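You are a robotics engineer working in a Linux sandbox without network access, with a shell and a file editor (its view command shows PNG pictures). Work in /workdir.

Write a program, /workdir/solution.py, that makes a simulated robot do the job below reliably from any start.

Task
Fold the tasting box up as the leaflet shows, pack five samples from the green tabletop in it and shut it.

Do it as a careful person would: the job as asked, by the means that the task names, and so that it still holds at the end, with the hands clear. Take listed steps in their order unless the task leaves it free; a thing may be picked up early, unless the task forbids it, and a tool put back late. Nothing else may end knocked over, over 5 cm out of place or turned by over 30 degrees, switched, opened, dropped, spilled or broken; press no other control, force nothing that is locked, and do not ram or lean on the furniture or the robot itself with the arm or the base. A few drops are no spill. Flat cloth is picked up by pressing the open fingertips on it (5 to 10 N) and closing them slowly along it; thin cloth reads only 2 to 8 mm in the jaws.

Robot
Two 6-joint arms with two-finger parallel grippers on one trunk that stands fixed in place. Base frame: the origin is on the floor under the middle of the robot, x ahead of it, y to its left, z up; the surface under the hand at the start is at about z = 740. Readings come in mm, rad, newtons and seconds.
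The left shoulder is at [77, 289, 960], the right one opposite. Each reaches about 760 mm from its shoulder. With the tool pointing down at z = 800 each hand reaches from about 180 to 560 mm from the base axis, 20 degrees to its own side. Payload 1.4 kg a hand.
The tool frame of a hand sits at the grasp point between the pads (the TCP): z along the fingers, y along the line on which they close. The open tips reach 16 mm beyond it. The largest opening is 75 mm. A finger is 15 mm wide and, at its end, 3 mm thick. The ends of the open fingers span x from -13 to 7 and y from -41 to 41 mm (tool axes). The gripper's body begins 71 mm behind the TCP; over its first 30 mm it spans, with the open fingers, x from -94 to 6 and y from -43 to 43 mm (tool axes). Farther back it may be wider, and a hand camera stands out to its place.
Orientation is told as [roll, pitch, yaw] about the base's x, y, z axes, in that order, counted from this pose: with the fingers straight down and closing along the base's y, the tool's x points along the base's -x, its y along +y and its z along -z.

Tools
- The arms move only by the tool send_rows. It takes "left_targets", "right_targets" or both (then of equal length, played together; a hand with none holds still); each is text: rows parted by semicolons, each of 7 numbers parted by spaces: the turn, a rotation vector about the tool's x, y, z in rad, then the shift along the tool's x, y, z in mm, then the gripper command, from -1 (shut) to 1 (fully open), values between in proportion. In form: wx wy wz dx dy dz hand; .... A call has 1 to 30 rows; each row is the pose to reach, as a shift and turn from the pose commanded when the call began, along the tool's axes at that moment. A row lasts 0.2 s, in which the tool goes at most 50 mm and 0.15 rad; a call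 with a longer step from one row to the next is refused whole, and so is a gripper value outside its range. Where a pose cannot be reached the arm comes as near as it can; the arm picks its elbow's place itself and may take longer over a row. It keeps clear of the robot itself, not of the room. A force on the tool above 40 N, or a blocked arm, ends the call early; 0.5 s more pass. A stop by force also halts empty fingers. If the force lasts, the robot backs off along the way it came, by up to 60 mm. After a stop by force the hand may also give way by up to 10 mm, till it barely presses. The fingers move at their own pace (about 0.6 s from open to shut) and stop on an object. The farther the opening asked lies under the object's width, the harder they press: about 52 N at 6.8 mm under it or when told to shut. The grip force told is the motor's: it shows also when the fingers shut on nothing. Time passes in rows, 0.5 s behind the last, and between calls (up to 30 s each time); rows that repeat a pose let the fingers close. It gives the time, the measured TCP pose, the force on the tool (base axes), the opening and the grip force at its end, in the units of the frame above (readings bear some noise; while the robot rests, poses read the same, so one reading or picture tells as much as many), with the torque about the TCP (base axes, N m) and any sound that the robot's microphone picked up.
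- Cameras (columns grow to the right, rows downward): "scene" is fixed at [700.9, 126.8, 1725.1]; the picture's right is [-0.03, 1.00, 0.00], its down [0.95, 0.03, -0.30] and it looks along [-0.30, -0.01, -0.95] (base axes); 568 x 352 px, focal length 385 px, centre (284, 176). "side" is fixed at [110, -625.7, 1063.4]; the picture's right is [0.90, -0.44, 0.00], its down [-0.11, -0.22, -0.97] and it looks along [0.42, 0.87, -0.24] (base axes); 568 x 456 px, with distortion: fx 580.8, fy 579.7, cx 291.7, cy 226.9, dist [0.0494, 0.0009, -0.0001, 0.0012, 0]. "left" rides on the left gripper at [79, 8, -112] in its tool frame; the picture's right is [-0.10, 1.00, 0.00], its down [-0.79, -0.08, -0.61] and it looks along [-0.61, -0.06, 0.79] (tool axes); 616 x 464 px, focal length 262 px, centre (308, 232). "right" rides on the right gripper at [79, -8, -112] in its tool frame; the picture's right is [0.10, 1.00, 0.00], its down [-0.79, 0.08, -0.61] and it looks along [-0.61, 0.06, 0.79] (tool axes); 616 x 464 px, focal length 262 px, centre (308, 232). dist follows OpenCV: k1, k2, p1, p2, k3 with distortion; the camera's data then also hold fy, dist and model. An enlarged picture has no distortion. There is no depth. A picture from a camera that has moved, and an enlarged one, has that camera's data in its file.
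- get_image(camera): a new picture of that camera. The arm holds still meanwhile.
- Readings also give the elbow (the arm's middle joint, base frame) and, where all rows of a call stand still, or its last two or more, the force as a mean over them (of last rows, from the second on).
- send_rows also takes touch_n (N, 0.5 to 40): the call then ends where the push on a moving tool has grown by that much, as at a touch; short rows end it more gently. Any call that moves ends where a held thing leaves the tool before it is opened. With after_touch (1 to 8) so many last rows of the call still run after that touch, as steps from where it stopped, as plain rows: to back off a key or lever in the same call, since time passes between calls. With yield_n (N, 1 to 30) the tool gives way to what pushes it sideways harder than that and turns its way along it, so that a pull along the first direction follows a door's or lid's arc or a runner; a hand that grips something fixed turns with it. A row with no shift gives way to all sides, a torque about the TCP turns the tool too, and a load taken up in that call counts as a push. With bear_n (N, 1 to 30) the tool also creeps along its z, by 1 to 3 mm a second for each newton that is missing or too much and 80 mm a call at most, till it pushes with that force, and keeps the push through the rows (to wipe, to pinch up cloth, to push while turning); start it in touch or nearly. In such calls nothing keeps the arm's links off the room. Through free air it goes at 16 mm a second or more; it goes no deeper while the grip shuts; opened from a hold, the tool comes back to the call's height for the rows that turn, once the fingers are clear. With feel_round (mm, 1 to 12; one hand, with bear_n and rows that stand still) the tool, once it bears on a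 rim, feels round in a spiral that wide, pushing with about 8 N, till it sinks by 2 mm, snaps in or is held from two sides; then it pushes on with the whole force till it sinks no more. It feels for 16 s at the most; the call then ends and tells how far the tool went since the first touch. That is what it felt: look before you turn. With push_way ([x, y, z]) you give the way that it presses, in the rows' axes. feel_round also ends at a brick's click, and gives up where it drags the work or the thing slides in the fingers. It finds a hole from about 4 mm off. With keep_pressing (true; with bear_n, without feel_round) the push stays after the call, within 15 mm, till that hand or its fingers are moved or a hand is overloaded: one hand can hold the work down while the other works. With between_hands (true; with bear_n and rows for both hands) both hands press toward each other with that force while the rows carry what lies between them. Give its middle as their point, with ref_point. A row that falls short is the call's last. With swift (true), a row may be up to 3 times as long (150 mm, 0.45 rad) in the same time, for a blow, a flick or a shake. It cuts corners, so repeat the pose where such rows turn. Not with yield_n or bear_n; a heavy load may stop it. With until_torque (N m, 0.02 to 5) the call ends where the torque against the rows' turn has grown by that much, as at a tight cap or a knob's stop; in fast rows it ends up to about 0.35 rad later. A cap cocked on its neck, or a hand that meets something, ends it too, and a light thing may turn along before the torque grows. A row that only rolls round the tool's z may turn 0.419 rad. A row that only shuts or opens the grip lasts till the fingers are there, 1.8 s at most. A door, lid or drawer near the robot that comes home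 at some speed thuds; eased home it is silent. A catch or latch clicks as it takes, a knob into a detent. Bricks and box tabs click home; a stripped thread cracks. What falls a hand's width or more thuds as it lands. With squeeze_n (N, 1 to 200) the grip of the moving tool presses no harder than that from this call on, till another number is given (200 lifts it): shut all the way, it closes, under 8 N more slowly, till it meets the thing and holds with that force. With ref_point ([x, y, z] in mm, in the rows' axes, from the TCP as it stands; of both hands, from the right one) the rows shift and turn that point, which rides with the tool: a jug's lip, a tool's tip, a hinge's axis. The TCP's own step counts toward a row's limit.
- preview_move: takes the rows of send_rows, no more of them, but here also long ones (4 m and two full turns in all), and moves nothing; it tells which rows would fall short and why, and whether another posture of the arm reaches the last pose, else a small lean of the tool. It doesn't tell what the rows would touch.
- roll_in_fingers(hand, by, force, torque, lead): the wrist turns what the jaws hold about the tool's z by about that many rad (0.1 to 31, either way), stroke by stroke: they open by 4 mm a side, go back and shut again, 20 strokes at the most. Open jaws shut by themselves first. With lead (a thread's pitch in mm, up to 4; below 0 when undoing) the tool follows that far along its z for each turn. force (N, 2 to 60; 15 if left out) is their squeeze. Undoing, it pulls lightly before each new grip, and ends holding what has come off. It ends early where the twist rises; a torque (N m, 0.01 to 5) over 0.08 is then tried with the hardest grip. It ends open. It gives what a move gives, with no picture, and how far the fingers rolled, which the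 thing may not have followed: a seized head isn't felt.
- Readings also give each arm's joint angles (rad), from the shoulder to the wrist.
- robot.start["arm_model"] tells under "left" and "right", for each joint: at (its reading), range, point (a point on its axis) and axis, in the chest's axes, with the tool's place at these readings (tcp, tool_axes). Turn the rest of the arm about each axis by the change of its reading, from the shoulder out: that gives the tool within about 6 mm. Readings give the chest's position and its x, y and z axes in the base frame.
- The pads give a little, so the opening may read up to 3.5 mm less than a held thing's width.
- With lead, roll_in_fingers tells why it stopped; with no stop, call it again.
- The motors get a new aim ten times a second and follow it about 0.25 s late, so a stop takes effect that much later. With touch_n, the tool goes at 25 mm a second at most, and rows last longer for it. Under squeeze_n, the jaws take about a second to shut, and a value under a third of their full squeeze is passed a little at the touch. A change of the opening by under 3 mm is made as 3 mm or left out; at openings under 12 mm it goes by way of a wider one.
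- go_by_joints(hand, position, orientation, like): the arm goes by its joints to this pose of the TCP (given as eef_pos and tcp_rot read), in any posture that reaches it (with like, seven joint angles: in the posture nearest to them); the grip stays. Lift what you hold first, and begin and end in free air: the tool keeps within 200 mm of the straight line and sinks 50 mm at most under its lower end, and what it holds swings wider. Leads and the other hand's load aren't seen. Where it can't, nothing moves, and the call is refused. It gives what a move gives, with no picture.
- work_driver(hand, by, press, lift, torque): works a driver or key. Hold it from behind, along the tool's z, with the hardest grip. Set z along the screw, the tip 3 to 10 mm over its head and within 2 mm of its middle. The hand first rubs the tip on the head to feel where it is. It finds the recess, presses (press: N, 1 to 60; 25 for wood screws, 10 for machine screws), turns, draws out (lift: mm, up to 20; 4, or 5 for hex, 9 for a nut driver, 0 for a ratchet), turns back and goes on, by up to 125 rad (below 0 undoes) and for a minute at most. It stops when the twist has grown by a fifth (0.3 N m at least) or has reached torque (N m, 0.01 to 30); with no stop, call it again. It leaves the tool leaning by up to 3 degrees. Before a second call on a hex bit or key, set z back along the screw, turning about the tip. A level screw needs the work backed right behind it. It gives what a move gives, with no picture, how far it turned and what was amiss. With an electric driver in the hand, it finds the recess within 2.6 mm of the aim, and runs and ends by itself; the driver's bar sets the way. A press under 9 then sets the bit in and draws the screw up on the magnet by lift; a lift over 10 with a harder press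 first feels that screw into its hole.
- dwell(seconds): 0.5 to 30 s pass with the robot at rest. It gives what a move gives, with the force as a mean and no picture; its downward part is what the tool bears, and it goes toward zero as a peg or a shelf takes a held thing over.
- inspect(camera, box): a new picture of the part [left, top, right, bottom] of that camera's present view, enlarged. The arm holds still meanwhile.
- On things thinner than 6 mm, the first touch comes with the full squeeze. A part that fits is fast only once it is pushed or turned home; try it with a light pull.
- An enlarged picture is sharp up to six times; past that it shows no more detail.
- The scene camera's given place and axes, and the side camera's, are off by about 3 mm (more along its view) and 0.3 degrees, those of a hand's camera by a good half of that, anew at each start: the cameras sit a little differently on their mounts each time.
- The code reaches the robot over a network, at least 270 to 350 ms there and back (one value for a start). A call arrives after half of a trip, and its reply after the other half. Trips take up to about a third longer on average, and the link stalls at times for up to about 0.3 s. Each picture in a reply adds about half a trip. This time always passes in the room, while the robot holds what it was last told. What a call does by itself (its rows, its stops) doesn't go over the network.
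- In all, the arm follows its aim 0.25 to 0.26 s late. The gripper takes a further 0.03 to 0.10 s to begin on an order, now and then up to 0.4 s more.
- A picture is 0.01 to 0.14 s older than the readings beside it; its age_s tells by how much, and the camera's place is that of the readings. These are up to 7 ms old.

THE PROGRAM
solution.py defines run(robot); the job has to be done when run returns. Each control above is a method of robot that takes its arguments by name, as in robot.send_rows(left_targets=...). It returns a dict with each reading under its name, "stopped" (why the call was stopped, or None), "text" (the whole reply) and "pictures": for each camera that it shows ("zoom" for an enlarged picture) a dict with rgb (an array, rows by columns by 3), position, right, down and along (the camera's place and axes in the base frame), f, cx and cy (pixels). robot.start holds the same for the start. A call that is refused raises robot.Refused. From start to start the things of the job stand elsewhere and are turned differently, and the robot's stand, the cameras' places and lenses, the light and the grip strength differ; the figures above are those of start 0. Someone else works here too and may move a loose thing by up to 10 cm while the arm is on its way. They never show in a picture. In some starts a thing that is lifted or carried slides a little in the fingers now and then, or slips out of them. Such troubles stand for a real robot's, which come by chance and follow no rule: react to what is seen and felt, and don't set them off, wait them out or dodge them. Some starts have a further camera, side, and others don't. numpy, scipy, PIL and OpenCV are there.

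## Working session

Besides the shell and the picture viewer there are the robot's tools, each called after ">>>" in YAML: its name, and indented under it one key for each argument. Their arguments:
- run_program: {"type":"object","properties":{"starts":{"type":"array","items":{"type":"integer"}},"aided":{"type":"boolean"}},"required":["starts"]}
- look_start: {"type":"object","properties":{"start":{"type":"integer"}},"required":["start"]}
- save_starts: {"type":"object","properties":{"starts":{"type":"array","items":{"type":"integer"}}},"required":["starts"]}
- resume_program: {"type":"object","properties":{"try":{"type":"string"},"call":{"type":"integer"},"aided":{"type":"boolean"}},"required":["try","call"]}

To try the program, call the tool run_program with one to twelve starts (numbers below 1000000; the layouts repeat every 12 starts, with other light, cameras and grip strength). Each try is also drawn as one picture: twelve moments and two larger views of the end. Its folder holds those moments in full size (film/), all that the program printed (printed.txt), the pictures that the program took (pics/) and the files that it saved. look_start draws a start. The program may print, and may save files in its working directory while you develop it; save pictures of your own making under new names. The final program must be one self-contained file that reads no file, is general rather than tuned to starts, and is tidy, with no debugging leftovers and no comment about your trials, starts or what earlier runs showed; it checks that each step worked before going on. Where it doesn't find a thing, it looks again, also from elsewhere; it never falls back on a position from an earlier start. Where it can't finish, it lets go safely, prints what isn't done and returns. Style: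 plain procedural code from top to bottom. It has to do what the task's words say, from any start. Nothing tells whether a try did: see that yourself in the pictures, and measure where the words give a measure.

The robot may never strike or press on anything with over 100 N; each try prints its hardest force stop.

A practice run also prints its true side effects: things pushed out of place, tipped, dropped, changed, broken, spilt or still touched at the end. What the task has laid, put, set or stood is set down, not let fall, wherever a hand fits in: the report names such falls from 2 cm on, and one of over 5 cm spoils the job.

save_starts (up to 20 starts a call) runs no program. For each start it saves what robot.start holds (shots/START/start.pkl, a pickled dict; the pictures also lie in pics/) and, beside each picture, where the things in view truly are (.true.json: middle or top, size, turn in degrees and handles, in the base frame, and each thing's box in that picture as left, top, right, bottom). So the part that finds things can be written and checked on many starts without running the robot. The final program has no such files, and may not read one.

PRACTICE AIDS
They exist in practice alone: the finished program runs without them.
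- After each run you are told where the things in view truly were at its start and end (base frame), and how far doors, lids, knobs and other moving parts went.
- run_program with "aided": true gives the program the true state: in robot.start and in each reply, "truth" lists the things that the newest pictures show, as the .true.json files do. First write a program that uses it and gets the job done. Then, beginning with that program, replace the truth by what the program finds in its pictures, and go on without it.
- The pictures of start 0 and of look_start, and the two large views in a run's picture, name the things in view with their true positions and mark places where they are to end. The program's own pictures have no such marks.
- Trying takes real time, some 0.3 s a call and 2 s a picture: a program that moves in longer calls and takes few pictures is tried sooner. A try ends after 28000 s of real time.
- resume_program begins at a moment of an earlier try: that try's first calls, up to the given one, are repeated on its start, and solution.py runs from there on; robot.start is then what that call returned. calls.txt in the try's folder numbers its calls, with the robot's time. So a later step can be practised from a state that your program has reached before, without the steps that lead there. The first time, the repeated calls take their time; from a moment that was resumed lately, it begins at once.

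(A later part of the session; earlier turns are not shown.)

```bash
cd /workdir; cat dev/move2.py; cat dev/fold1.py
```

```text
import pickle, time, copy, glob
from types import SimpleNamespace
S = SimpleNamespace()
MASS = [0, 1.47, 0.98, 0.47, 0.4, 0.7]
STIFF = np.array([80, 80, 80, 10, 10, 10.0])
RUB = np.array([4, 22, 17, 9, 9, 9]) / 1000
CAL0 = {'left': [-3.88, -7.77, 14.9, -17.98, -16.78, 17.66, -0.38, 0.28, -17.57, 0, -2.89, -1.21, 0, 1.32, 1.22, 5.15, 20.84, 0, -3.15, -1.87, -1.41, -1.08, -0.6, -0.89, 1.53, -22.85, 1.64, 5.52, 3.17, 4.91],
        'right': [4.76, 3.15, 2.9, -3.28, 19.32, -25.6, -0.22, -1.18, -25.57, 0.87, -1.37, -0.7, 0, 0.63, 0.3, 12.1, 14.05, 0, -3.23, -1.1, 0.05, -0.46, -1.51, -1.72, 0.13, -16.57, 3.93, 1.92, 5.16, 4.58]}
TIP = np.array([-3.0, 0, 16])

def delta(x):
    return pose(Rot.from_rotvec(x[:3]).as_matrix(), x[3:6])

def grav(h, q):
    T, P, A, L = fk(h, q, True)
    coms = [P[0], (P[1] + P[2]) / 2, (P[2] + P[3]) / 2, (P[3] + P[4]) / 2, P[4] + 10 * T[:3, 2], P[4] + 80 * T[:3, 2]]
    return np.array([sum(np.cross(coms[k] - P[j], [0, 0, -9.81 * MASS[k] / 1000]) @ A[j] for k in range(j, 6)) for j in range(6)])

def true_fk(h, q, s=0):
    x = np.array(CAL0[h])
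    T = fk(h, q + (x[:6] + x[12:18] * grav(h, q) + x[18:24] * s) / 1000)
    return pose(p=[400, 100, 740]) @ delta(np.r_[x[24:27] / 1000, x[27:30]]) @ pose(p=[-400, -100, -740]) @ T @ delta([0, 0, x[8] / 1000, 0, 0, 0])

def joints_for(h, T):
    R = T
    for _ in range(2):
        q, m = ik(h, R)
        R = R @ inv(true_fk(h, q)) @ T
    return ik(h, R)

def q_now(h):
    return ik(h, read_pose(S.last, h))[0]

def here(h):
    q = q_now(h)
    return true_fk(h, q, np.tanh((ik(h, S.cmd[h])[0] - q) / 0.005))

def blend(A, B, f, at=np.zeros(3)):
    R = A[:3, :3] @ Rot.from_rotvec(Rot.from_matrix(A[:3, :3].T @ B[:3, :3]).as_rotvec() * f).as_matrix()
    return pose(R, (1 - f) * apply(A, at) + f * apply(B, at) - R @ at)

def gap(A, B):
    return np.linalg.norm(A[:3, 3] - B[:3, 3]), Rot.from_matrix(A[:3, :3].T @ B[:3, :3]).magnitude()

def steps(A, B, mm, rad):
    d, a = gap(A, B)
    return int(max(1, np.ceil(d / mm), np.ceil(a / rad)))

def begin(robot):
    S.robot, S.last, S.log = robot, robot.start, []
    S.cmd = {h: read_pose(robot.start, h) for h in SIGN}
    S.grip = {h: 1.0 for h in SIGN}
    S.aim = {h: here(h) for h in SIGN}
    S.slip = {h: np.zeros(6) for h in SIGN}
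    S.push = {h: np.zeros(6) for h in SIGN}
    S.rows = {h: [] for h in SIGN}
    S.bias = {h: np.zeros(6) for h in SIGN}

def wrench(T, *pairs):
    """forces (base axes) at tool points -> force and torque (N mm) about the TCP"""
    return sum((np.r_[F, np.cross(T[:3, :3] @ np.array(p, float), F)] for F, p in pairs), np.zeros(6))

def glide(h, T=None, mm=30, rad=0.12, push=None, width=None, rows=1, at=TIP):
    A, F0 = S.aim[h], S.push[h]
    T = A if T is None else T
    F1 = np.zeros(6) if push is None else wrench(T, (push, at)) if len(push) == 3 else np.array(push, float)
    if width is not None:
        S.grip[h] = float(np.clip(width / 37.5 - 1, -1, 1))
    n = max(rows, steps(A, T, mm, rad))
    prev = joints_for(h, A)[0]
    for k in range(1, n + 1):
        q, m = joints_for(h, blend(A, T, k / n, np.array(at, float)))
        assert m > 0, (h, q, m)
        S.slip[h] = np.clip(S.slip[h] + (q - prev) / 0.004, -1, 1)
        prev = q
        c = q + S.bias[h] + RUB * S.slip[h] + jacobian(h, q).T @ (F0 + (F1 - F0) * k / n) / 1000 / STIFF
        last, C = S.rows[h][-1][0] if S.rows[h] else S.cmd[h], fk(h, c)
        j = steps(last, C, 48, 0.145)
        S.rows[h] += [(blend(last, C, (i + 1) / j), S.grip[h]) for i in range(j)]
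    S.aim[h], S.push[h] = T, F1

def wait(h, n, width=None):
    if width is not None:
        S.grip[h] = float(np.clip(width / 37.5 - 1, -1, 1))
    S.rows[h] += [(S.rows[h][-1][0] if S.rows[h] else S.cmd[h], S.grip[h])] * n

def play(**kw):
    while any(S.rows.values()):
        hands = [h for h in SIGN if S.rows[h]]
        n = min(30, max(len(S.rows[h]) for h in hands))
        args = {}
        for h in hands:
            part = (S.rows[h][:n] + [S.rows[h][-1]] * n)[:n]
            S.rows[h] = S.rows[h][n:]
            D = [(inv(S.cmd[h]) @ T, g) for T, g in part]
            args[h + '_targets'] = ';'.join('%.5f %.5f %.5f %.3f %.3f %.3f %.3f' % (*Rot.from_matrix(T[:3, :3]).as_rotvec(), *T[:3, 3], g) for T, g in D)
            S.cmd[h] = part[-1][0]
        S.last = S.robot.send_rows(**args, **kw)
        extra = [k for k in S.last if k not in S.robot.start and 'mean' not in k and 'allow' not in k and 'so far' not in k and 'stopped' not in k and k != 'truth']
        if extra: print({k: S.last[k] for k in extra})
        if S.last['stopped'] or any('out of reach' in k for k in extra):
            print('STOP', S.last['stopped'])
            for h in hands:
                S.cmd[h] = read_pose(S.last, h)
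                S.aim[h], S.push[h], S.slip[h], S.rows[h] = here(h), np.zeros(6), np.zeros(6), []
        note('rows')
    return not S.last['stopped']

def settle(h, tol=1.0, tries=3, at=TIP, verbose=False):
    wait(h, 2); play()
    for _ in range(tries):
        miss = apply(here(h), at) - apply(S.aim[h], at)
        q = q_now(h)
        d = joints_for(h, S.aim[h])[0] - q
        if verbose: print('   settle', np.round(miss, 1), 'd', np.round(d * 1000), 'slip', np.round(S.slip[h], 1), 'e', np.round((ik(h, S.cmd[h])[0] - q) * 1000), 'bias', np.round(S.bias[h] * 1000))
        if np.linalg.norm(miss) < tol: break
        S.bias[h] += np.where(np.abs(S.slip[h]) > 0.9, d, 0) * np.where(d * S.slip[h] > 0, 1, 0.5)
        S.slip[h] = np.where(np.abs(d) > 0.0015, np.sign(d), S.slip[h])
        glide(h); wait(h, 2); play()

def note(kind, **kw):
    S.log.append(dict(kind=kind, state=copy.deepcopy({k: v for k, v in vars(S).items() if k not in ('robot', 'log', 'last')}), cmd={h: S.cmd[h].copy() for h in SIGN}, r={k: v for k, v in S.last.items() if k not in ('pictures',)}, **kw))

def save():
    pickle.dump(S.log, open('log.pkl', 'wb'))

def restore(robot, run):
    L = pickle.load(open(glob.glob('/workdir/runs/%s*/log.pkl' % run)[0], 'rb'))
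    S.log = [e for e in L if e['r']['t'] <= robot.start['t'] + 0.11]
    for e in S.log: e.pop('pic', None)
    if S.log:
        print('restored at', S.log[-1]['r']['t'], robot.start['t'])
        vars(S).update(copy.deepcopy(S.log[-1]['state']))
        S.rows = {h: [] for h in SIGN}

def tool(p, yaw=0, lean=(0, 0), at=TIP):
    """In the box's frame: the tool point `at` on p, turned by yaw, the top leaning by (u, v) degrees."""
    a = np.radians(np.array(lean, float))
    R = Rot.from_rotvec([-a[1], a[0], 0]).as_matrix() @ rot([0, 0, 1], np.radians(yaw)) @ DOWN
    return S.box @ pose(R, p) @ pose(p=-np.array(at, float))

def way(F):
    return S.box[:3, :3] @ np.array(F, float)

def truth():
    return {x['name'][12:].replace('left', 'near').replace('right', 'far').replace(' wall', '').replace('wall ', '').replace('lid wing', 'wing'): x['now'] for x in S.last.get('truth') or [] if 'now' in x}

def true_box():
    for x in S.last.get('truth') or []:
        if x['name'] == 'tasting box':
            return x['centre'], x['yaw'], x['tilt']

def sync_box():
    c, yaw, _ = true_box()
    S.box = pose(rot([0, 0, 1], np.radians(yaw)), [c[0], c[1], 740])

def show(tag='', hands=('left',), at=TIP):
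    s = '%s:' % tag
    for h in hands:
        s += ' %s%s err%s F%s w%.0f' % (h[0], np.round(apply(inv(S.box) @ here(h), at)).astype(int), np.round(S.box[:3, :3].T @ (apply(here(h), at) - apply(S.aim[h], at))).astype(int), np.round(S.last[h + '_wrist_force']).astype(int), S.last[h + '_gripper_width'])
    print(s, '|', ' '.join('%s=%.0f' % (''.join(w[0] for w in k.split()) if ' ' in k else k, v) for k, v in truth().items() if abs(v) > 1.5), true_box())

def snap(cam, tag=''):
    r = S.robot.get_image(camera=cam)
    note('pic', hand=cam, pic=r['pictures'][cam], tag=tag)
    return r['pictures'][cam]

def zoom(cam, X, size):
    p = pickle.load(open('/workdir/shots/0/start.pkl', 'rb'))['pictures'][cam]
    d = apply(S.box, X) - p['position']; z = d @ p['along']
    u, v, r = p['cx'] + p['f'] * (d @ p['right']) / z, p['cy'] + p['f'] * (d @ p['down']) / z, p['f'] * size / z / 2
    H, W = p['rgb'].shape[:2]
    r2 = r * H / W
    u, v = np.clip(u, r, W - r), np.clip(v, r2, H - r2)
    return S.robot.inspect(camera=cam, box=[int(u - r), int(v - r2), int(u + r), int(v + r2)])['pictures']['zoom']

def jump(h, T):
    C = fk(h, joints_for(h, T)[0])
    S.last = S.robot.go_by_joints(hand=h, position=C[:3, 3].tolist(), orientation=Rot.from_matrix(C[:3, :3] @ DOWN).as_euler('xyz').tolist())
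    S.cmd[h], S.aim[h], S.push[h], S.slip[h] = C, T, np.zeros(6), np.zeros(6)
    print('jump', S.last['stopped'], np.round(read_pose(S.last, h)[:3, 3] - C[:3, 3], 1), S.last['t'])
    note('rows')

def peek(h, X, size):
    p = S.robot.start['pictures'][h] if False else None
    T = here(h); s = SIGN[h]
    c = apply(T, [79, 8 * s, -112]); A = T[:3, :3] @ np.array([[-0.10 * s, 1, 0], [-0.79, -0.08 * s, -0.61], [-0.61, -0.06 * s, 0.79]]).T
    d = (apply(S.box, X) - c) @ A
    u, v, r = 308 + 262 * d[0] / d[2], 232 + 262 * d[1] / d[2], max(52, 262 * size / d[2] / 2)
    r2 = r * 464 / 616
    u, v = np.clip(u, r, 616 - r), np.clip(v, r2, 464 - r2)
    return S.robot.inspect(camera=h, box=[int(u - r), int(v - r2), int(u + r), int(v + r2)])['pictures']['zoom']
L, R = 'left', 'right'
def spot(C, x, z, t=0, psi=0, flip=1, w=0):
    """Tool with its jaws across the crease C (x outward, z up): inner tip on (x, z), leaning inward by t and along the crease by psi."""
    Rm = rot([0, 1, 0], -np.radians(t)) @ rot([1, 0, 0], -np.radians(psi)) @ rot([0, 0, 1], -flip * np.pi / 2) @ DOWN
    return C @ pose(Rm, [x, 0, z]) @ pose(p=-inner(w, flip))

def inner(w, flip):
    return np.array([-3, -flip * w / 2, 16.0])

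def crease(u, v, deg):
    return S.box @ pose(rot([0, 0, 1], np.radians(deg)), [u, v, 0])

def width(h):
    return S.last[h + '_gripper_width']

def rep(h, C, flip, tag):
    w = width(h); T = inv(C) @ here(h); i = apply(T, inner(w, flip))
    print('%s t=%.0f N=%.0f w=%.1f in=%.0f,%.0f,%.0f |' % (tag, -np.degrees(np.arctan2(-T[0, 2], -T[2, 2])), S.last[h + '_grasp_force'], w, *i), ' '.join('%s=%.0f' % (''.join(w[0] for w in k.split()) if ' ' in k else k, v) for k, v in truth().items() if abs(v) > 1.5), true_box())

def bite(h, C, flip, length, leans, press=22, squeeze=14):
    w = min(75, length + 16); x = length + 8 - w
    I = inner(w, flip); O = inner(w, -flip)
    glide(h, spot(C, x, 12, -2, 0, flip, w), 10, width=w); wait(h, 3)
    T = spot(C, x, 3, -2, 0, flip, w); glide(h, T, 3); glide(h, push=wrench(T, ([0, 0, -4], I), ([0, 0, -3], O))); wait(h, 1); play(); rep(h, C, flip, 'down')
    w -= 8
    T = spot(C, x, 0, -2, 0, flip, w); glide(h, T, 3, push=wrench(T, ([0, 0, -18], inner(w, flip)), ([0, 0, -5], inner(w, -flip))), width=0); wait(h, 6); play(squeeze_n=squeeze)
    rep(h, C, flip, 'squeeze')
    for t in leans:
        w = width(h); k = np.radians(max(0, t - 20) * 0.7); P = np.interp(t, [20, 50], [press, 10])
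        glide(h, spot(C, min(0, length - 3 - w), 0, t, 0, flip, w), 10, 0.05, push=C[:3, :3] @ [P * np.sin(k), 0, -P * np.cos(k)], at=inner(w, flip)); ok = play(); rep(h, C, flip, 't%d' % t)
        if not ok or S.last[h + '_grasp_force'] < 2: break
    w = width(h)
    glide(h, spot(C, -3, 0, 12, 0, flip, w), 3, 0.1, push=[0, 0, -6], at=inner(w, flip)); glide(h, spot(C, -3, 6, 8, 0, flip, w), rows=2, at=inner(w, flip))
    glide(h, spot(C, -12, 10, 4, 0, flip, 70), rows=3, width=70); play(); rep(h, C, flip, 'open')

def clamp(h, C, flip, lean, psi):
    glide(h, spot(C, -8, 12, 0, 0, flip, 66), 8, width=66); wait(h, 3)
    glide(h, spot(C, -8, 3, 0, 0, flip, 66), 3); glide(h, push=[0, 0, -5], at=inner(66, flip)); wait(h, 1)
    glide(h, spot(C, -1, 1, 0, 0, flip, 45), 3, push=[0, 0, -12], at=inner(45, flip), width=0); wait(h, 6); play(squeeze_n=20); rep(h, C, flip, 'squeeze')
    glide(h, spot(C, -1, 4, 0, 0, flip, 3), rows=2); wait(h, 2, 20); glide(h, spot(C, -1, 8, 0, psi, flip, 3)); wait(h, 3, 0); play(squeeze_n=200); rep(h, C, flip, 'pinch')
    K = turn_about(apply(C, [0, 0, 1.5]), C[:3, 1], -1.0); T0 = S.aim[h]
    about = lambda t: turn_about(apply(C, [0, 0, 1.5]), C[:3, 1], -np.radians(t)) @ T0
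    for t in np.linspace(0, lean, 5)[1:]: glide(h, about(t), rad=0.09, push=[0, 0, -4])
    wait(h, 5); play(); rep(h, C, flip, 'lean')
    for t in np.linspace(lean, -5, 5)[1:]: glide(h, about(t), rad=0.12, push=[0, 0, -2])
    wait(h, 2); wait(h, 3, 40); glide(h, pose(p=[0, 0, 65]) @ S.aim[h], 20); play(); rep(h, C, flip, 'left')

def hold(u, v, yaw, lean, force=12):
    glide(R, tool([u, v, 70], yaw, lean), 45, width=0); glide(R, tool([u, v, 12], yaw, lean), 20); glide(R, tool([u, v, 3], yaw, lean), 5); glide(R, push=[0, 0, -force], rows=3)

def ear(h, s, e, outward, angle, b0=0, lean=(0, 0)):
    """s: -1 near, 1 far; e: -1 front, 1 back"""
    r, z = (30, 22) if outward else (44, 27)
    yaw = 90 * e * (1 if outward else -1)
    T0 = tool([s * 96.5, e * (73.3 + r), z], yaw, lean, at=(0, 0, 16))
    about = lambda b: turn_about(apply(S.box, [s * 96.5, e * 73.3, 0]), [0, 0, 1], s * e * np.radians(b)) @ T0
    out = pose(p=way([s * (7 + b0 * 0.4), 0, 0]))
    glide(h, out @ pose(p=[0, 0, 55]) @ about(b0), 45, 0.14, width=56); wait(h, 1); glide(h, out @ about(b0), 15); glide(h, about(b0), rows=3, width=0); wait(h, 3); play(squeeze_n=200); show('pinched N=%.0f' % S.last[h + '_grasp_force'])
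    for b in np.linspace(b0, angle, 11)[1:]: glide(h, about(b), rad=0.14)
    wait(h, 5); play(); show('turned')
    if s > 0 and e < 0: zoom('side', [60, -60, 40], 300)
    for b in np.linspace(angle, 85, 5)[1:]: glide(h, about(b), rad=0.14)
    wait(h, 1); wait(h, 3, 30); glide(h, pose(p=[0, 0, 55]) @ S.aim[h], 20); play(); show('left')

def lead(w): return np.array([-3, w / 2, 16.0])
def trail(w): return np.array([-3, -w / 2, 16.0])

def carry(h, s, target, yaw=-90, lift=4):
    T = tool([s * 96.5, 0, 16], yaw)
    glide(h, pose(p=way([s * 6, 0, 60])) @ T, 45, 0.14, width=50); wait(h, 1); glide(h, pose(p=way([s * 6, 0, 0])) @ T, 15); glide(h, T, rows=3, width=0); wait(h, 3); play(squeeze_n=200); show('pinched', (h,))
    B = pose(rot([0, 0, 1], np.radians(target[2])), [target[0], target[1], 740])
    T1 = B @ inv(S.box) @ T
    glide(h, pose(p=[0, 0, lift]) @ T, 4); glide(h, pose(p=[0, 0, lift]) @ T1, 15); glide(h, T1, 4); wait(h, 2); wait(h, 3, 40)
    glide(h, pose(p=[0, 0, 60]) @ T1, 20); play(); sync_box(); show('carried', (h,))

def bite2(h, C, flip, L, rest, leans, press=22, gap=7, dmax=30):
    r = np.radians(rest); xe = L * np.cos(r) + 1.5 * np.sin(r); d = min(dmax, 75 - xe - gap); w = d + xe + gap
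    I = lambda w: inner(w, flip)
    glide(h, spot(C, -d, max(14, L * np.sin(r) + 12), -2, 0, flip, w), 15, width=w); glide(h, spot(C, -d, 12, -2, 0, flip, w), 10); wait(h, 2)
    T = spot(C, -d, 3, -2, 0, flip, w); glide(h, T, 3); glide(h, push=wrench(T, ([0, 0, -4], I(w)), ([0, 0, -3], inner(w, -flip)))); wait(h, 1); play(); rep(h, C, flip, 'down')
    w -= gap
    T = spot(C, -d, 0, -2, 0, flip, w); glide(h, T, 3, push=wrench(T, ([0, 0, -18], I(w)), ([0, 0, -5], inner(w, -flip))), width=0); wait(h, 6); play(squeeze_n=14); rep(h, C, flip, 'squeeze')
    x = apply(inv(C) @ here(h), I(width(h)))[0]
    for t in leans:
        w = width(h) - 2; k = np.radians(max(0, t - 20) * 0.7); P = np.interp(t, [20, 50], [press, 12])
        glide(h, spot(C, x, 0, t, 0, flip, w), 10, 0.05, push=C[:3, :3] @ [P * np.sin(k), 0, -P * np.cos(k)], at=I(w)); ok = play(); rep(h, C, flip, 't%d' % t)
        if not ok or S.last[h + '_grasp_force'] < 2 or width(h) < 30: break
    w = width(h)
    wait(h, 2, min(75, w + 14))
    glide(h, spot(C, x, 3, t, 0, flip, min(75, w + 14)), rows=2, at=I(w)); glide(h, spot(C, x, 8, 0, 0, flip, 75), 8, 0.12, width=75); play(); rep(h, C, flip, 'open')

def squash(h, C, flip, L, rest, w_end=20, t_end=25, press=20, verbose=True, dwell=0):
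    r = np.radians(rest); xe = L * np.cos(r) + 1.5 * np.sin(r); d = min(L + 4, 75 - xe)
    I = lambda w: inner(w, flip)
    glide(h, spot(C, -d + 9, L + 14, 0, 0, flip, 75), 20, width=75); wait(h, 1)
    glide(h, spot(C, -d + 9, 14, 0, 0, flip, 75), 10); glide(h, spot(C, -d - 2, 11, 0, 0, flip, 75), 4); wait(h, 1)
    glide(h, spot(C, -d - 2, 3, 0, 0, flip, 75), 3); glide(h, push=[0, 0, -press], at=I(75), rows=2); wait(h, 1); play(); rep(h, C, flip, 'placed')
    x = apply(inv(C) @ here(h), I(75))[0]
    for k, (t, w) in enumerate(zip([2, 4, 7, 11, 15, 19, 22, t_end, t_end, t_end, t_end], np.linspace(75, w_end, 12)[1:])):
        glide(h, spot(C, x, 1, t, 0, flip, w), 10, 0.1, push=[0, 0, -press], at=I(w), width=w)
        if verbose and k in (3, 7): play(squeeze_n=200); rep(h, C, flip, 't%.0f w%.0f' % (t, w))
    wait(h, 4); play(squeeze_n=200); rep(h, C, flip, 'shut')
    if dwell: S.robot.dwell(seconds=dwell)
    for t, w in zip(np.linspace(t_end, 0, 6)[1:], np.linspace(w_end, 75, 6)[1:]):
        glide(h, spot(C, x, 1, t, 0, flip, w), 15, 0.12, push=[0, 0, -press / 3], at=I(w), width=w)
    glide(h, spot(C, x, 8, 0, 0, flip, 75), rows=2); glide(h, spot(C, x + 6, 66, 0, 0, flip, 75), 20); play(); rep(h, C, flip, 'left')
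```

```bash
cd /workdir; cat dev/fold2.py; cat dev/shape.py; cat dev/dry.py; cat dev/tools.py
```

```text
def frame(name, box=None, **ang):
    return (S.box if box is None else box) @ pose(p=[0, 0, 1.5]) @ panel_poses({k.replace('_', ' '): v for k, v in ang.items()})[name]

def grip(p, along, wedge):
    z = np.array(along, float) / np.linalg.norm(along)
    x = -np.array(wedge, float); x -= z * (x @ z); x /= np.linalg.norm(x)
    return pose(np.column_stack([x, np.cross(z, x), z]), p)

def tilted(t):
    return S.box @ turn_about([0, -78, 0], [1, 0, 0], np.radians(t))

def both(TL, TR, mm=20, rad=0.1, **kw):
    n = max(steps(S.aim[L], TL, mm, rad), steps(S.aim[R], TR, mm, rad))
    k = max(len(S.rows[L]), len(S.rows[R]))
    for h in (L, R): wait(h, k - len(S.rows[h]))
    glide(L, TL, 99, 1, rows=n, **kw); glide(R, TR, 99, 1, rows=n)

def wing_grip(s, psi=0.2):
    return grip([s * 120, 243, 0], [-s * np.sin(psi), -np.cos(psi), 0], [s, 0, 0])

def at_point(T, F, X):
    return np.r_[F, np.cross(X - T[:3, 3], F)]

def pinch(h, T, w=60, back=50):
    glide(h, pose(p=[0, 0, 30]) @ T @ pose(p=[0, 0, -back]), 40, 0.14, width=w); glide(h, T @ pose(p=[0, 0, -back]), 20); glide(h, T, 12); wait(h, 1); wait(h, 4, 0); play(squeeze_n=200)
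    show('pinched N=%.0f' % S.last[h + '_grasp_force'], (h,))

def back_wall(H, tilt=40, top=86):
    G = wing_grip(1)
    for t in np.linspace(0, tilt, 5)[1:]: glide(R, tilted(t) @ H, 10, 0.06)
    wait(R, 1); play(); show('tilted', (R,))
    pinch(L, frame('back', tilted(tilt - 4)) @ G)
    for t, b in ((30, 12), (20, 26), (10, 40), (0, 54), (0, 68), (0, 78), (0, top)):
        F = frame('back', tilted(t), back=b); X = apply(F, [0, 127.7, 0]); f = F[:3, 2] * np.interp(b, [0, 15, 90], [0, 1.6, 4.6])
        TL, TR = F @ G, tilted(t) @ H
        glide(L, TL, 99, 1, push=at_point(TL, f, X), rows=4); glide(R, TR, 99, 1, push=at_point(TR, -f, X) + (at_point(TR, np.array([0, 0, -6]), TR[:3, 3]) if t == 0 else 0), rows=4)
        wait(L, 1); play(); show('b%d' % b, (L, R))
    zoom('side', [0, 60, 110], 420); S.robot.dwell(seconds=3)
    for t, b in ((0, 72), (0, 58), (17, 42)): both(frame('back', tilted(t), back=b) @ G, tilted(t) @ H, 12)
    wait(L, 1); play(); show('relaxed', (L, R))

def wing(s, tilt, back, top=152, dwell=8):
    name = ('near' if s < 0 else 'far') + ' wing'
    at = lambda a: frame(name, tilted(tilt), back=back, **{name: a}) @ wing_grip(s)
    for a in np.linspace(0, top, 13)[1:]: glide(L, at(a), rad=0.12)
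    wait(L, 3); play(); show('rolled', (L, R)); zoom('side', [0, 90, 110], 420)
    S.robot.dwell(seconds=dwell)
    for a in np.linspace(top, 88, 6)[1:]: glide(L, at(a), rad=0.14)
    wait(L, 1); wait(L, 3, 30); glide(L, S.aim[L] @ pose(p=[0, 0, -50]), 20); glide(L, pose(p=[0, 0, 30]) @ S.aim[L], 25); wait(L, 2); play(); show('left')

MIDDLE = {'lid': (0, 199), 'lid flap': (0, 290.5), 'far wing': (110.8, 202.4), 'near wing': (-110.8, 202.4), 'back': (0, 102)}

def lid_state(box=None):
    from scipy.optimize import least_squares
    box = S.box if box is None else box
    tr = truth(); seen = {x['name'][12:].replace('left', 'near').replace('right', 'far').replace(' wall', '').replace('lid wing', 'wing'): x['centre'] for x in S.last.get('truth') or [] if 'now' in x}
    names = ['back', 'lid', 'flap', 'far wing', 'near wing']; key = {'flap': 'lid flap'}
    old = getattr(S, 'ang', dict.fromkeys(names, 0.0))
    def res(x):
        P = panel_poses(dict(zip(names, x))); r = [(x[i] - old[n]) * 0.01 for i, n in enumerate(names)]
        for i, n in enumerate(names):
            k = key.get(n, n)
            if k in seen: r += [(x[i] - tr[k]) * 3, *(apply(box @ pose(p=[0, 0, 1.5]) @ P[n], [*MIDDLE[k], 0]) - seen[k])]
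        return r
    S.ang = dict(zip(names, least_squares(res, [old[n] for n in names]).x.round(1).tolist()))
    print('   state', S.ang, [n for n in names if key.get(n, n) in seen])
    return S.ang

def true_pose():
    c, yaw, t = true_box()
    return pose(rot([0, 0, 1], np.radians(yaw)) @ rot([1, 0, 0], np.radians(t)), np.array(c) - [0, 0, 1.5])

def wing2(s, box, ang, psi=0.2, top=154, dwell=8):
    name = ('near' if s < 0 else 'far') + ' wing'
    at = lambda a: frame(name, box, **{**ang, name: a}) @ wing_grip(s, psi)
    for a in np.linspace(0, top, 13)[1:]: glide(L, at(a), rad=0.12)
    wait(L, 3); play(); show('rolled', (L, R))
    S.robot.dwell(seconds=dwell)
    for a in np.linspace(top, 88, 6)[1:]: glide(L, at(a), rad=0.14)
    wait(L, 1); wait(L, 3, 30); glide(L, S.aim[L] @ pose(p=[0, 0, -50]), 20); wait(L, 2); play(); show('left')

def flap(ang, top=100):
    G = grip([45, 297, 0], [0.3, -1, 0], [1, 0, 0])
    at = lambda a: frame('flap', back=ang['back'], lid=ang['lid'], flap=a) @ G
    glide(L, at(0) @ pose(p=[0, 0, -55]), 30, 0.14, width=60); glide(L, at(0), 12); wait(L, 1); wait(L, 4, 0); play(squeeze_n=200); show('pinched N=%.0f' % S.last['left_grasp_force'])
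    for a in np.linspace(0, top, 9)[1:]: glide(L, at(a), rad=0.12)
    wait(L, 2); play(); show('rolled', (L, R)); lid_state(true_pose())
    for a in np.linspace(top, 48, 5)[1:]: glide(L, at(a), rad=0.14)
    wait(L, 1); wait(L, 3, 30); glide(L, S.aim[L] @ pose(p=[0, 0, -50]), 20); wait(L, 2); play(); show('left'); lid_state(true_pose())

def samples():
    return sorted([(x['centre'], x['yaw']) for x in S.last['truth'] if x['name'] == 'sample'])

def pack_one(c, yaw, u0, u1):
    B = pose(rot([0, 0, 1], np.radians(yaw + 90)), [c[0], c[1], 740])
    for lean in range(0, 40, 4):
        T = B @ inv(S.box) @ tool([0, -8, 8], 90, (-lean, -22))
        if joints_for(R, pose(p=[0, 0, 70]) @ T)[1] > 0.1: break
    glide(R, pose(p=[0, 0, 80]) @ T, 40, 0.14, width=46); glide(R, pose(p=[0, 0, 30]) @ T, 25); glide(R, T, 8); wait(R, 1); wait(R, 6, 0); play(squeeze_n=25); show('picked lean %d N=%.0f' % (lean, S.last['right_grasp_force']), (R,))
    for ln in range(0, 40, 3):
        P = lambda u, z: tool([u, 2, z], 90, (-ln, -22))
        if joints_for(R, P(max(u0, u1), 90))[1] > 0.08: break
    print('leans', lean, ln)
    glide(R, pose(p=[0, 0, 80]) @ T, 20); glide(R, P(u0, 90), 30); wait(R, 1); glide(R, P(u0, 30), 15); glide(R, P(u0, 12), 5); glide(R, P(u1, 12), 5); wait(R, 1); play(); show('placed', (R,))
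    wait(R, 3, 31); glide(R, P(u1, 85), 20); play(squeeze_n=200)

def on(name, r, **ang):
    v0 = {'lid': 127.7, 'flap': 270.2}[name]
    F = frame(name, np.eye(4), **ang)
    return apply(F, [0, v0 + r, -1.5]), F[:3, 2]

def shut(ang, f_in=106):
    w = 64; UL = -12
    def left(b, l, r, lean, F, off=0, rows=4):
        p, n = on('lid', r, back=b, lid=l)
        glide(L, tool(p - off * n, 0, (UL, lean), trail(w)), 30, 0.14, push=way(F * n), at=trail(w), width=w, rows=rows)
    def right(p, F=(0, 0, 0), lean=-45, rows=1, mm=20):
        glide(R, tool(p, 0, (-10, lean)), mm, 0.14, push=way(F), width=0, rows=rows)
    def sync():
        k = max(len(S.rows[L]), len(S.rows[R]))
        for h in (L, R): wait(h, k - len(S.rows[h]))
    b0, l0 = ang['back'], ang['lid']
    right([0, -100, 60]); right([0, -90, 25]); right([0, -80, 25], mm=4)
    glide(L, tool([0, 250, 130], 0, (UL, 57), trail(w)), 30, 0.14, width=w); left(b0, l0, 110, 57, 0, 18); left(b0, l0, 60, 57, 0, 10); play(); show('ready', (L, R))
    for b, l, r, lean, F in ((b0 + 15, l0 + 5, 58, 57, 1.5), (72, l0 + 8, 56, 55, 2), (90, l0 + 10, 54, 52, 3), (91, 35, 52, 52, 4)): left(b, l, r, lean, F)
    wait(L, 1); play(); show('l35', (L, R)); lid_state(true_pose())
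    left(91, 45, 51, 52, 4); left(91, 55, 50, 49, 4); wait(L, 1); play(); show('l55', (L, R)); lid_state(true_pose()); zoom('side', [0, 0, 70], 360)
    f0 = ang['flap']; p, n = on('flap', 28, back=90, lid=55, flap=f0)
    right([0, -105, 45]); right([0, -125, 120]); right(p - 22 * n)
    for f in np.linspace(f0, 100, 5):
        p, n = on('flap', 28, back=90, lid=55, flap=f); right(p, n * 5 * (f - f0) / 50, rows=2)
    wait(R, 1); play(); show('f100', (L, R)); lid_state(true_pose())
    for l, r, lean in ((61, 49, 47), (67, 48, 45), (73, 47, 43)):
        p, n = on('flap', 28, back=90, lid=l, flap=f_in); right(p, n * 6, rows=3); left(91, l, r, lean, 4, rows=3); sync()
    wait(L, 1); play(); show('l73', (L, R)); lid_state(true_pose()); zoom('side', [0, 0, 70], 360)
    left(91, 82, 46, 41, 8); wait(L, 2); play(); show('l82', (L, R)); lid_state(true_pose())
    right([0, -80, 72], rows=3); right([0, -80, 95]); right([0, -52, 90], lean=-30); play(); show('out', (L, R)); lid_state(true_pose())
    right([0, -52, 54], (0, 0, -10), -30, mm=5); left(91, 90, 45, 40, 6, rows=7); sync(); wait(L, 2); play(); show('down', (L, R)); lid_state(true_pose()); zoom('side', [0, 0, 40], 360)
    S.robot.dwell(seconds=10)
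    left(91, 90, 45, 40, 0); glide(L, S.aim[L] @ pose(p=[0, 0, -60]), 15); play(); show('left off', (L, R)); lid_state(true_pose())
    right([0, -52, 56], lean=-30, rows=2); right([0, -70, 120], lean=-30); wait(R, 5); play(); show('off', (L, R)); lid_state(true_pose())
    S.last = S.robot.dwell(seconds=15); show('later'); lid_state(true_pose()); zoom('side', [0, 0, 40], 360)
# point clouds of the hand and arm for offline clearance checks
import numpy as np
from scipy.spatial import cKDTree
from kin import *
def hexa(c8, n=5):
    g=np.linspace(0,1,n); P=[]
    for a in g:
        for b in g:
            for c in g:
                if min(a,b,c)==0 or max(a,b,c)==1:
                    w=np.array([(a if i&4 else 1-a)*(b if i&2 else 1-b)*(c if i&1 else 1-c) for i in range(8)]); P.append(w@c8)
    return np.array(P)
def boxpts(lo,hi,n=5): return hexa(np.array([[(hi if i&4 else lo)[0],(hi if i&2 else lo)[1],(hi if i&1 else lo)[2]] for i in range(8)],float),n)
def tube(a,b,r,n=6):
    a,b=np.array(a,float),np.array(b,float);d=(b-a)/np.linalg.norm(b-a);e=np.cross(d,[.3,.5,.8]);e/=np.linalg.norm(e);f=np.cross(d,e)
    return np.array([a+(b-a)*s+r*(np.cos(t)*e+np.sin(t)*f) for s in np.linspace(0,1,n) for t in np.arange(10)*np.pi/5]+[a,b])
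FING=hexa(np.array([[x,y,z] for (xs,ys,z) in (((-13,7),(0,3),16),((-94,6),(0,23),-49)) for x in xs for y in ys],float),7)
CARR=boxpts((-94,0,-65),(6,25,-49),5)
BODY=np.vstack([boxpts((-94,-43,-78),(6,43,-62),7),boxpts((-94,-20,-101),(-70,20,-78),3),tube((-44,0,-78),(-44,0,-175),30),tube((-14,0,-112),(70,0,-112),7,4),boxpts((64,-22,-128),(94,22,-96),3)])
def hand_pts(w):
    f=np.vstack([FING,CARR])+[0,w/2,0]
    return np.vstack([f,f*[1,-1,1]]),BODY
def arm_pts(h,T,w):
    q,m=ik(h,T);_,P,A,L=fk(h,q,True);f,b=hand_pts(w);y=300*SIGN[h];z=960+324
    rest=[apply(T,b),apply(L[3],tube((399,y,z+35),(399,y,z+97),33,3)),apply(L[3],tube((325,y,z+10),(399,y,z+45),25,3)),apply(L[3],tube((325,y-35,z),(325,y+35,z),35,3)),apply(L[2],tube((120,y,z),(300,y,z),32,8)),tube(P[1],P[2],40,8)]
    return apply(T,f),np.vstack(rest)
def clearance(T,w):
    A={h:arm_pts(h,T[h],w[h]) for h in SIGN}
    d=cKDTree(np.vstack(A['left'])).query(np.vstack(A['right']))[0].min()
    return d,{h:A[h][1][:,2].min()-740 for h in SIGN},{h:A[h][0][:,2].min()-740 for h in SIGN}
# dry run of solution.py against a perfect arm, to catch errors and reach problems
import sys,pickle,json,numpy as np
sys.path.insert(0,'/workdir');sys.path.insert(0,'/workdir/dev')
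import os;os.chdir('/tmp')
from kin import *
import solution,shape
class Fake:
    class Refused(Exception): pass
    def __init__(s,n):
        s.start=pickle.load(open(f'/workdir/shots/{n}/start.pkl','rb'));s.T={h:read_pose(s.start,h) for h in SIGN};s.t=0;s.n=0;s.w={h:75 for h in SIGN}
        s.start['truth']=[dict(name='tasting box',centre=[*map(float,sys.argv[2:4])]+[741] if len(sys.argv)>2 else [370,120,741],yaw=float(sys.argv[4]) if len(sys.argv)>4 else 0,tilt=0)]
        if os.environ.get('RHO'): s.start['truth']+=[dict(name='tasting box '+n,now=float(os.environ['RHO'])) for n in ('left side','right side')]
        if os.environ.get('T0'):
            import glob
            run,t=os.environ['T0'].split(':'); s.t=s.start['t']=float(t)
            e=[e for e in pickle.load(open(glob.glob('/workdir/runs/%s*/log.pkl'%run)[0],'rb')) if e['r']['t']<=s.t+.11][-1]
            s.T=dict(e['cmd']); s.start.update({k:v for k,v in e['r'].items() if k!='truth' or len(sys.argv)<3})
    def reply(s):
        r=dict(s.start);r['t']=s.t;s.n+=1
        for h in SIGN:
            r[h+'_gripper_width']=s.w[h] if s.w[h]>1 else float(os.environ.get('W0',3))
            r[h+'_eef_pos']=s.T[h][:3,3].tolist();r[h+'_tcp_rot']=Rot.from_matrix(s.T[h][:3,:3]@DOWN).as_euler('xyz').tolist()
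        r['pictures']=dict(r['pictures'],zoom=r['pictures']['scene'])
        return r
    def send_rows(s,**k):
        worst=[999,999]
        R={h:[np.array(x.split(),float) for x in k[h+'_targets'].split(';')] for h in SIGN if h+'_targets' in k}

        for i in range(len(list(R.values())[0])):
            T={h:s.T[h]@pose(Rot.from_rotvec(R[h][i][:3]).as_matrix(),R[h][i][3:6]) if h in R else s.T[h] for h in SIGN}
            for h in R: s.w[h]=(R[h][i][6]+1)*37.5
            d,zb,zf=shape.clearance(T,s.w); worst=[min(worst[0],d),min(worst[1],*zb.values())]
        if worst[0]<25 or worst[1]<10: print('!!! call',s.n,'hands %.0f body height %.0f'%tuple(worst))
        for h in SIGN:
            if h+'_targets' in k:
                rows=[np.array(x.split(),float) for x in k[h+'_targets'].split(';')];prev=np.eye(4)
                for x in rows:
                    D=pose(Rot.from_rotvec(x[:3]).as_matrix(),x[3:6]);E=inv(prev)@D;prev=D
                    assert np.linalg.norm(E[:3,3])<=50 and Rot.from_matrix(E[:3,:3]).magnitude()<=.15,'step'
                s.T[h]=s.T[h]@D
        s.t+=.2*len(rows)+.85
        return s.reply()
    def go_by_joints(s,hand,position,orientation,**k):
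        s.T[hand]=pose(Rot.from_euler('xyz',orientation).as_matrix()@DOWN,position);return s.reply()
    def __getattr__(s,n): return lambda **k:s.reply()
f=Fake(int(sys.argv[1]));solution.run(f);print('time',f.t,'calls',f.n)
import json, numpy as np, cv2
from PIL import Image
def loadpic(path):
    p=json.load(open(path.replace('.png','.json')))
    for k in ('position','right','down','along'): p[k]=np.array(p[k],float)
    p['rgb']=np.array(Image.open(path).convert('RGB'))
    return p
def proj(p,X):
    d=np.asarray(X,float)-p['position']
    z=d@p['along']
    return np.stack([p['cx']+p['f']*(d@p['right'])/z,p['cy']+p['f']*(d@p['down'])/z],-1)
def montage(ims,cols,path,size=None):
    ims=[Image.fromarray(i) if isinstance(i,np.ndarray) else (Image.open(i) if isinstance(i,str) else i) for i in ims]
    if size: ims=[i.resize(size,Image.LANCZOS) for i in ims]
    W=max(i.size[0] for i in ims);H=max(i.size[1] for i in ims)
    M=Image.new('RGB',(W*cols,H*((len(ims)+cols-1)//cols)))
    for k,i in enumerate(ims): M.paste(i,((k%cols)*W,(k//cols)*H))
    M.save(path)
```

```bash
cd /workdir; for r in 016 017 028 029 030 031 032 035 041 042 043 044 045; do echo "#### $r"; awk '/^def run\(/{p=1} p' runs/${r}_start0/solution.py; done
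```

```text
#### 016
def run(robot):
    begin(robot); restore(robot, '015'); sync_box()
    try:
        glide(L, pose(p=[0, 0, 70]) @ S.aim[L], 20)
        glide(L, spot(crease(-96.5, 10, 180), -8, 70, 0, 0, -1, 67), 40, width=67)
        bite(L, crease(-96.5, 10, 180), -1, 51, (12, 20, 26)); sync_box()
        bite(L, crease(-96.5, 10, 180), -1, 51, (15, 30, 42)); sync_box()
        clamp(L, crease(-96.5, 10, 180), -1, 50, -24); sync_box()
    finally:
        save()


#### 017
def run(robot):
    begin(robot); restore(robot, '016'); sync_box()
    try:
        hold(78, -168, 20, (3, -32))
        ear(L, -1, -1, True, 148); sync_box()
        ear(L, -1, 1, True, 148); sync_box()
        glide(R, rows=2); glide(R, pose(p=[0, 0, 60]) @ S.aim[R]); hold(-75, -168, -45, (-25, -25))
        ear(L, 1, 1, False, 140); sync_box()
        glide(L, tool([70, -20, 85], 0), 45, .14); ear(L, 1, -1, False, 140, 18); sync_box()
        glide(R, rows=2); glide(R, pose(p=[0, 0, 60]) @ S.aim[R]); play(); zoom('side', [0, 0, 20], 400)
    finally:
        save()


#### 028
def run(robot):
    begin(robot); restore(robot, '016'); sync_box()
    try:
        for k in range(5):
            rest = truth()['near side']; C = crease(-96.5, 0, 180)
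            if rest > 85: break
            if rest < 35: bite2(L, C, -1, 51, rest, (14, 27, 38))
            else: squash(L, C, -1, 51, rest)
            sync_box()
        zoom('side', [0, -60, 40], 300)
    finally:
        save()


#### 029
def run(robot):
    begin(robot); restore(robot, '028'); sync_box()
    try:
        for k in (10, 30):
            squash(L, crease(-96.5, 0, 180), -1, 51, truth()['near side'], w_end=30, verbose=False, dwell=k); sync_box()
        robot.dwell(seconds=20); wait(L, 1); play(); show()
    finally:
        save()


#### 030
def run(robot):
    begin(robot); restore(robot, '021'); sync_box()
    try:
        T = inv(S.box) @ tool([-96.5, 42, 14], -90, (0, 18))
        glide(L, pose(p=way([-6, 0, 60])) @ S.box @ T, 45, 0.14, width=50); wait(L, 1); glide(L, pose(p=way([-6, 0, 0])) @ S.box @ T, 15); glide(L, S.box @ T, rows=3, width=0); wait(L, 3); play(squeeze_n=200); show('pinched', (L,))
        glide(L, pose(p=[0, 0, 8]) @ S.box @ T, 12)
        S.box = pose(p=[405, 150, 740])
        glide(L, pose(p=[0, 0, 8]) @ S.box @ T, 12); glide(L, pose(p=[24, 0, 100]) @ S.box @ T, 15); wait(L, 2)
        w = 75
        J = lambda v, z, u=35: tool([u, v, z], 0, (0, -45), trail(w))
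        glide(R, J(-270, 70, 5), 30, width=w); glide(R, J(-255, 34, 5), 20); play(); show('lifted', (L, R))
        glide(R, J(-165, 32, 5), 12); wait(R, 1); play()
        glide(L, S.box @ T, rows=12); glide(R, J(-150, 32), rows=12); glide(L, push=[0, 0, -15], rows=2); play(); show('lowered', (L, R))
        for f in (45, 60, 75, 90):
            a = np.radians(f); n = np.array([0, np.sin(a), np.cos(a)]); d = np.array([0, -np.cos(a), np.sin(a)])
            p = np.array([0, -76.5, 1.5]) + 72 * d - 1.5 * n
            glide(R, J(p[1], p[2]), 8, push=way(3 * n), at=trail(w))
        wait(R, 2); play(); show('f%d' % f, (R,), trail(w))
        glide(R, J(-120, 62), 12); glide(R, J(-185, 55), 15); glide(R, J(-225, 75), 15); wait(R, 2); play(); sync_box(); show('off', (L,))
        U = 35
        glide(R, tool([U, -185, 62], 0, (-13, -32), lead(56)), 20, width=56); play(); show('ready', (L, R))
        for v, z, ln, w, F in ((-158, 56, -32, 56, (0, 0)), (-135, 68, -30, 56, (1, 1)), (-108, 80, -28, 56, (1.5, 0.5)), (-82, 86, -25, 56, (3, 0)), (-62, 84, -22, 56, (3, -2)), (-47, 74, -16, 56, (2, -5)),
                            (-42, 60, -8, 56, (0, -7)), (-42, 45, 0, 44, (-1, -7)), (-45, 30, 0, 35, (0, -7)), (-51, 18, 0, 28, (0, -5)), (-58, 12, 0, 21, (0, -3))):
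            glide(R, tool([U, v, z], 0, (-13, ln), lead(w)), 7, push=way([0, *F]), width=w, at=lead(w))
            if v > -100: wait(R, 1); play(); show('%d,%d' % (v, z), (R,), lead(w))
            if z in (60, 18): zoom('side', [0, -60, 40], 300)
        glide(R, tool([U, -73, 12], 0, (-13, 0)), 3, width=0); wait(R, 4); play(); show('shut N=%.0f' % S.last['right_grasp_force'], (R,))
        wait(R, 3, 30); glide(R, tool([U - 15, -73, 75], 0, (-13, 0)), 15); glide(R, tool([U, -150, 120], 0, (-13, -10)), 30); play(); show('off', (R,))
        zoom('side', [0, -60, 40], 300)
    finally:
        save()


#### 031
def run(robot):
    begin(robot); restore(robot, '030'); sync_box()
    try:
        U = 35
        for v, z, ln, w, F in ((-42, 52, -5, 50, (-1, -7)), (-42, 45, -2, 44, (-1, -7)), (-45, 30, 0, 35, (0, -7)), (-51, 18, 0, 28, (0, -5)), (-58, 12, 0, 21, (0, -3))):
            glide(R, tool([U, v, z], 0, (-21, ln), lead(w)), 7, push=way([0, *F]), width=w, at=lead(w))
            wait(R, 1); play(); show('%d,%d' % (v, z), (R,), lead(w))
            if z in (45, 18): zoom('side', [0, -60, 40], 300)
        glide(R, tool([U, -73, 12], 0, (-21, 0)), 3, width=0); wait(R, 4); play(); show('shut N=%.0f' % S.last['right_grasp_force'], (R,))
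        wait(R, 3, 30); glide(R, tool([U - 15, -73, 75], 0, (-21, 0)), 15); glide(R, tool([U, -150, 120], 0, (-21, -10)), 30); play(); show('off', (R,))
        zoom('side', [0, -60, 40], 300)
    finally:
        save()


#### 032
def run(robot):
    begin(robot); restore(robot, '031'); sync_box()
    try:
        U = 35
        wait(R, 2, 22)
        for z in (28, 20, 12):
            glide(R, tool([U, -56, z], 0, (-21, 0), lead(24)), 5, push=way([0, 0, -5]), width=24, at=lead(24))
            wait(R, 2); play(); show('%d' % z, (R,), lead(24))
        glide(R, tool([U, -73, 12], 0, (-21, 0)), 3, width=0); wait(R, 4); play(); show('shut N=%.0f' % S.last['right_grasp_force'], (R,))
        print(S.last['text'][:900])
        zoom('side', [0, -60, 40], 300)
        wait(R, 3, 30); glide(R, tool([U - 15, -73, 75], 0, (-21, 0)), 15); glide(R, tool([U, -150, 120], 0, (-21, -10)), 30); play(); show('off', (R,))
        wait(L, 3, 30); glide(L, pose(p=[0, 0, 70]) @ S.aim[L], 20); play(); show('free')
        zoom('scene', [0, 0, 40], 400)
    finally:
        save()


#### 035
def run(robot):
    begin(robot); restore(robot, '033'); sync_box()
    try:
        U = 0
        T = lambda z: tool([U, -73, z], 0, (-15, 0))
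        glide(R, tool([U, -90, 100], 0, (-15, 0)), 30, 0.14, width=34); glide(R, T(70), 15); glide(R, T(24), 10); wait(R, 2); play(); show('straddle', (R,))
        wait(R, 7, 0); play(squeeze_n=15); show('squeeze N=%.0f' % S.last['right_grasp_force'], (R,))
        for z, F in ((20, 8), (16, 16), (12, 22), (8, 26)):
            glide(R, T(z), 2, push=[0, 0, -F]); wait(R, 2); play(); show('z%d' % z, (R,))
            print([l for l in S.last['text'].split('\n') if 'sound' in l or 'click' in l or 'heard' in l])
        glide(R, T(10), rows=2); wait(R, 3, 30); glide(R, T(75), 15); play(); show('off', (R,))
    finally:
        save()


#### 041
def run(robot):
    begin(robot); restore(robot, '040')
    try:
        S.box = pose(rot([0, 0, 1], np.radians(55)), [425, 120, 740])
        H = inv(S.box) @ tool([-45, -73, 14], 0, (-33, 0)); G = wing_grip(1)
        both(frame('back', tilted(0), back=58) @ G, tilted(0) @ H, 12); wait(R, 3, 34); glide(R, pose(p=[0, 0, 60]) @ S.aim[R]); play()
        jump(R, S.aim[R]); sync_box(); lid_state()
        glide(R, pose(p=[0, 0, 60]) @ S.box @ H, 30, width=34); glide(R, S.box @ H, 10); wait(R, 1); wait(R, 4, 0); play(squeeze_n=200); show('held', (R,))
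        S.box = pose(rot([0, 0, 1], np.radians(55)), [425, 120, 740])
        both(frame('back', tilted(0), back=58) @ G, tilted(0) @ H, 12)
        for b, l, f in ((70, 0, 5), (82, 0, 6), (94, -4, 7), (104, -10, 8)):
            F = frame('lid', back=b, lid=l); X = apply(F, [0, 127.7, 0]); f = F[:3, 2] * f
            TL, TR = F @ G, S.box @ H
            glide(L, TL, 99, 1, push=at_point(TL, f, X), rows=4); glide(R, TR, 99, 1, push=at_point(TR, -f, X) + at_point(TR, np.array([0, 0, -6]), TR[:3, 3]), rows=4)
            wait(L, 1); play(); show('b%d' % b, (L, R)); lid_state(true_pose())
        zoom('side', [0, 60, 110], 420); S.robot.dwell(seconds=5)
        for t, b, l in ((0, 75, 5), (0, 55, 10), (10, 45, 15)): both(frame('lid', tilted(t), back=b, lid=l) @ G, tilted(t) @ H, 12)
        wait(L, 1); play(); show('relaxed', (L, R)); lid_state(true_pose())
        wing2(1, tilted(10), dict(back=45, lid=15)); lid_state(true_pose())
        zoom('side', [0, 60, 110], 420)
    finally:
        save()


#### 042
def run(robot):
    begin(robot); restore(robot, '041')
    try:
        H = inv(S.box) @ tool([-45, -73, 14], 0, (-33, 0))
        ang = dict(back=S.ang['back'], lid=S.ang['lid'])
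        glide(L, S.aim[L] @ pose(p=[0, 0, -45]), 25); play()
        S.box = pose(rot([0, 0, 1], np.radians(55)), [460, 105, 740])
        glide(R, tilted(12) @ H, 10, 0.05); wait(R, 2)
        F = frame('lid', tilted(12), **ang)
        for u, a in ((60, 90), (0, 130), (-70, 165)):
            glide(L, F @ grip([u, 345, 0], [0, -1, 0], [np.cos(np.radians(a)), 0, np.sin(np.radians(a))]), 30, 0.14, width=60)
        play(); show('over', (L, R))
        B = true_pose(); a = lid_state(B); ang = dict(back=a['back'], lid=a['lid'])
        T = frame('lid', B, **ang) @ wing_grip(-1)
        glide(L, T @ pose(p=[0, 0, -85]), 20); glide(L, T, 12); wait(L, 1); wait(L, 4, 0); play(squeeze_n=200); show('pinched N=%.0f' % S.last['left_grasp_force'])
        wing2(-1, B, ang); lid_state(true_pose())
        zoom('side', [0, 60, 110], 420)
    finally:
        save()


#### 043
def run(robot):
    begin(robot); restore(robot, '042')
    try:
        H = inv(S.box) @ tool([-45, -73, 14], 0, (-33, 0))
        glide(L, S.aim[L] @ pose(p=[0, 0, -45]), 25)
        F = frame('lid', tilted(12), back=42, lid=11)
        for u, a in ((-70, 150), (0, 100), (30, 50)):
            glide(L, F @ grip([u, 350, 0], [0, -1, 0], [np.cos(np.radians(a)), 0, np.sin(np.radians(a))]), 30, 0.14, width=60)
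        play()
        S.box = pose(rot([0, 0, 1], np.radians(0)), [425, 75, 740])
        glide(R, S.box @ H, 10, 0.05); wait(R, 2); play(); show('moved', (R,)); sync_box()
        flap(lid_state(true_pose()))
        glide(L, tool([-20, 280, 215], 0, (-22, 20)), 30); wait(R, 3, 34); glide(R, pose(p=[0, 0, 75]) @ S.aim[R], 20); play(); sync_box(); show('free', (L, R))
        zoom('side', [0, 60, 110], 420)
        sm = [([363, -113], -84), ([447, -107], -86), ([502, -109], -87), ([547, -97], -93), ([621, -152], -75)]
        for (c, yaw), (u0, u1) in zip(sm, ((55, 62), (20, 38), (-5, 9), (-34, -20), (-60, -56))):
            pack_one(c, yaw, u0, u1)
        glide(R, tool([0, -150, 100], 45, (0, -30)), 30); play(); print(samples()); lid_state(true_pose())
        zoom('scene', [0, 0, 40], 400)
    finally:
        save()


#### 044
def run(robot):
    begin(robot); restore(robot, '043'); sync_box()
    try:
        shut(lid_state())
    finally:
        save()


#### 045
def run(robot):
    begin(robot); restore(robot, '044'); sync_box()
    try:
        w = 64; UL = -12
        def left(b, l, r, lean, F, off=0, rows=4):
            p, n = on('lid', r, back=b, lid=l)
            glide(L, tool(p - off * n, 0, (UL, lean), trail(w)), 30, 0.14, push=way(F * n), at=trail(w), width=w, rows=rows)
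        def right(p, F=(0, 0, 0), lean=-45, rows=1, mm=20):
            glide(R, tool(p, 0, (-10, lean)), mm, 0.14, push=way(F), width=0, rows=rows)
        left(90, 77, 47, 43, 0, 25); left(91, 80, 47, 43, 4); right([0, -90, 95]); right([0, -80, 62]); right([0, -70, 62], mm=4); wait(R, 1); play(); show('ready', (L, R)); lid_state(true_pose())
        for v, F in ((-65, 5), (-62, 8), (-59, 9), (-56, 10), (-53, 10)):
            right([0, v, 62], (0, F, 0), rows=2); wait(R, 2); play(); show('v%d' % v, (L, R)); a = lid_state(true_pose())
            if a['lid'] > 79: break
        left(91, 86, 46, 41, 8); wait(L, 2); play(); show('l86', (L, R)); lid_state(true_pose())
        right([0, -80, 66], rows=3); right([0, -80, 90]); right([0, -48, 85], lean=-20); play(); show('out', (L, R)); lid_state(true_pose())
        right([0, -48, 54], (0, 0, -10), -20, mm=5); left(91, 90, 45, 40, 6, rows=7); wait(L, 2); play(); show('down', (L, R)); lid_state(true_pose()); zoom('side', [0, 0, 40], 360)
        left(91, 90, 45, 40, 0); glide(L, S.aim[L] @ pose(p=[0, 0, -60]), 15); play(); show('left off', (L, R)); lid_state(true_pose())
        right([0, -48, 56], lean=-20, rows=2); right([0, -48, 120], lean=-20); wait(R, 5); play(); show('off', (L, R)); lid_state(true_pose())
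        S.last = S.robot.dwell(seconds=15); show('later'); lid_state(true_pose()); zoom('side', [0, 0, 40], 360)
    finally:
        save()
```

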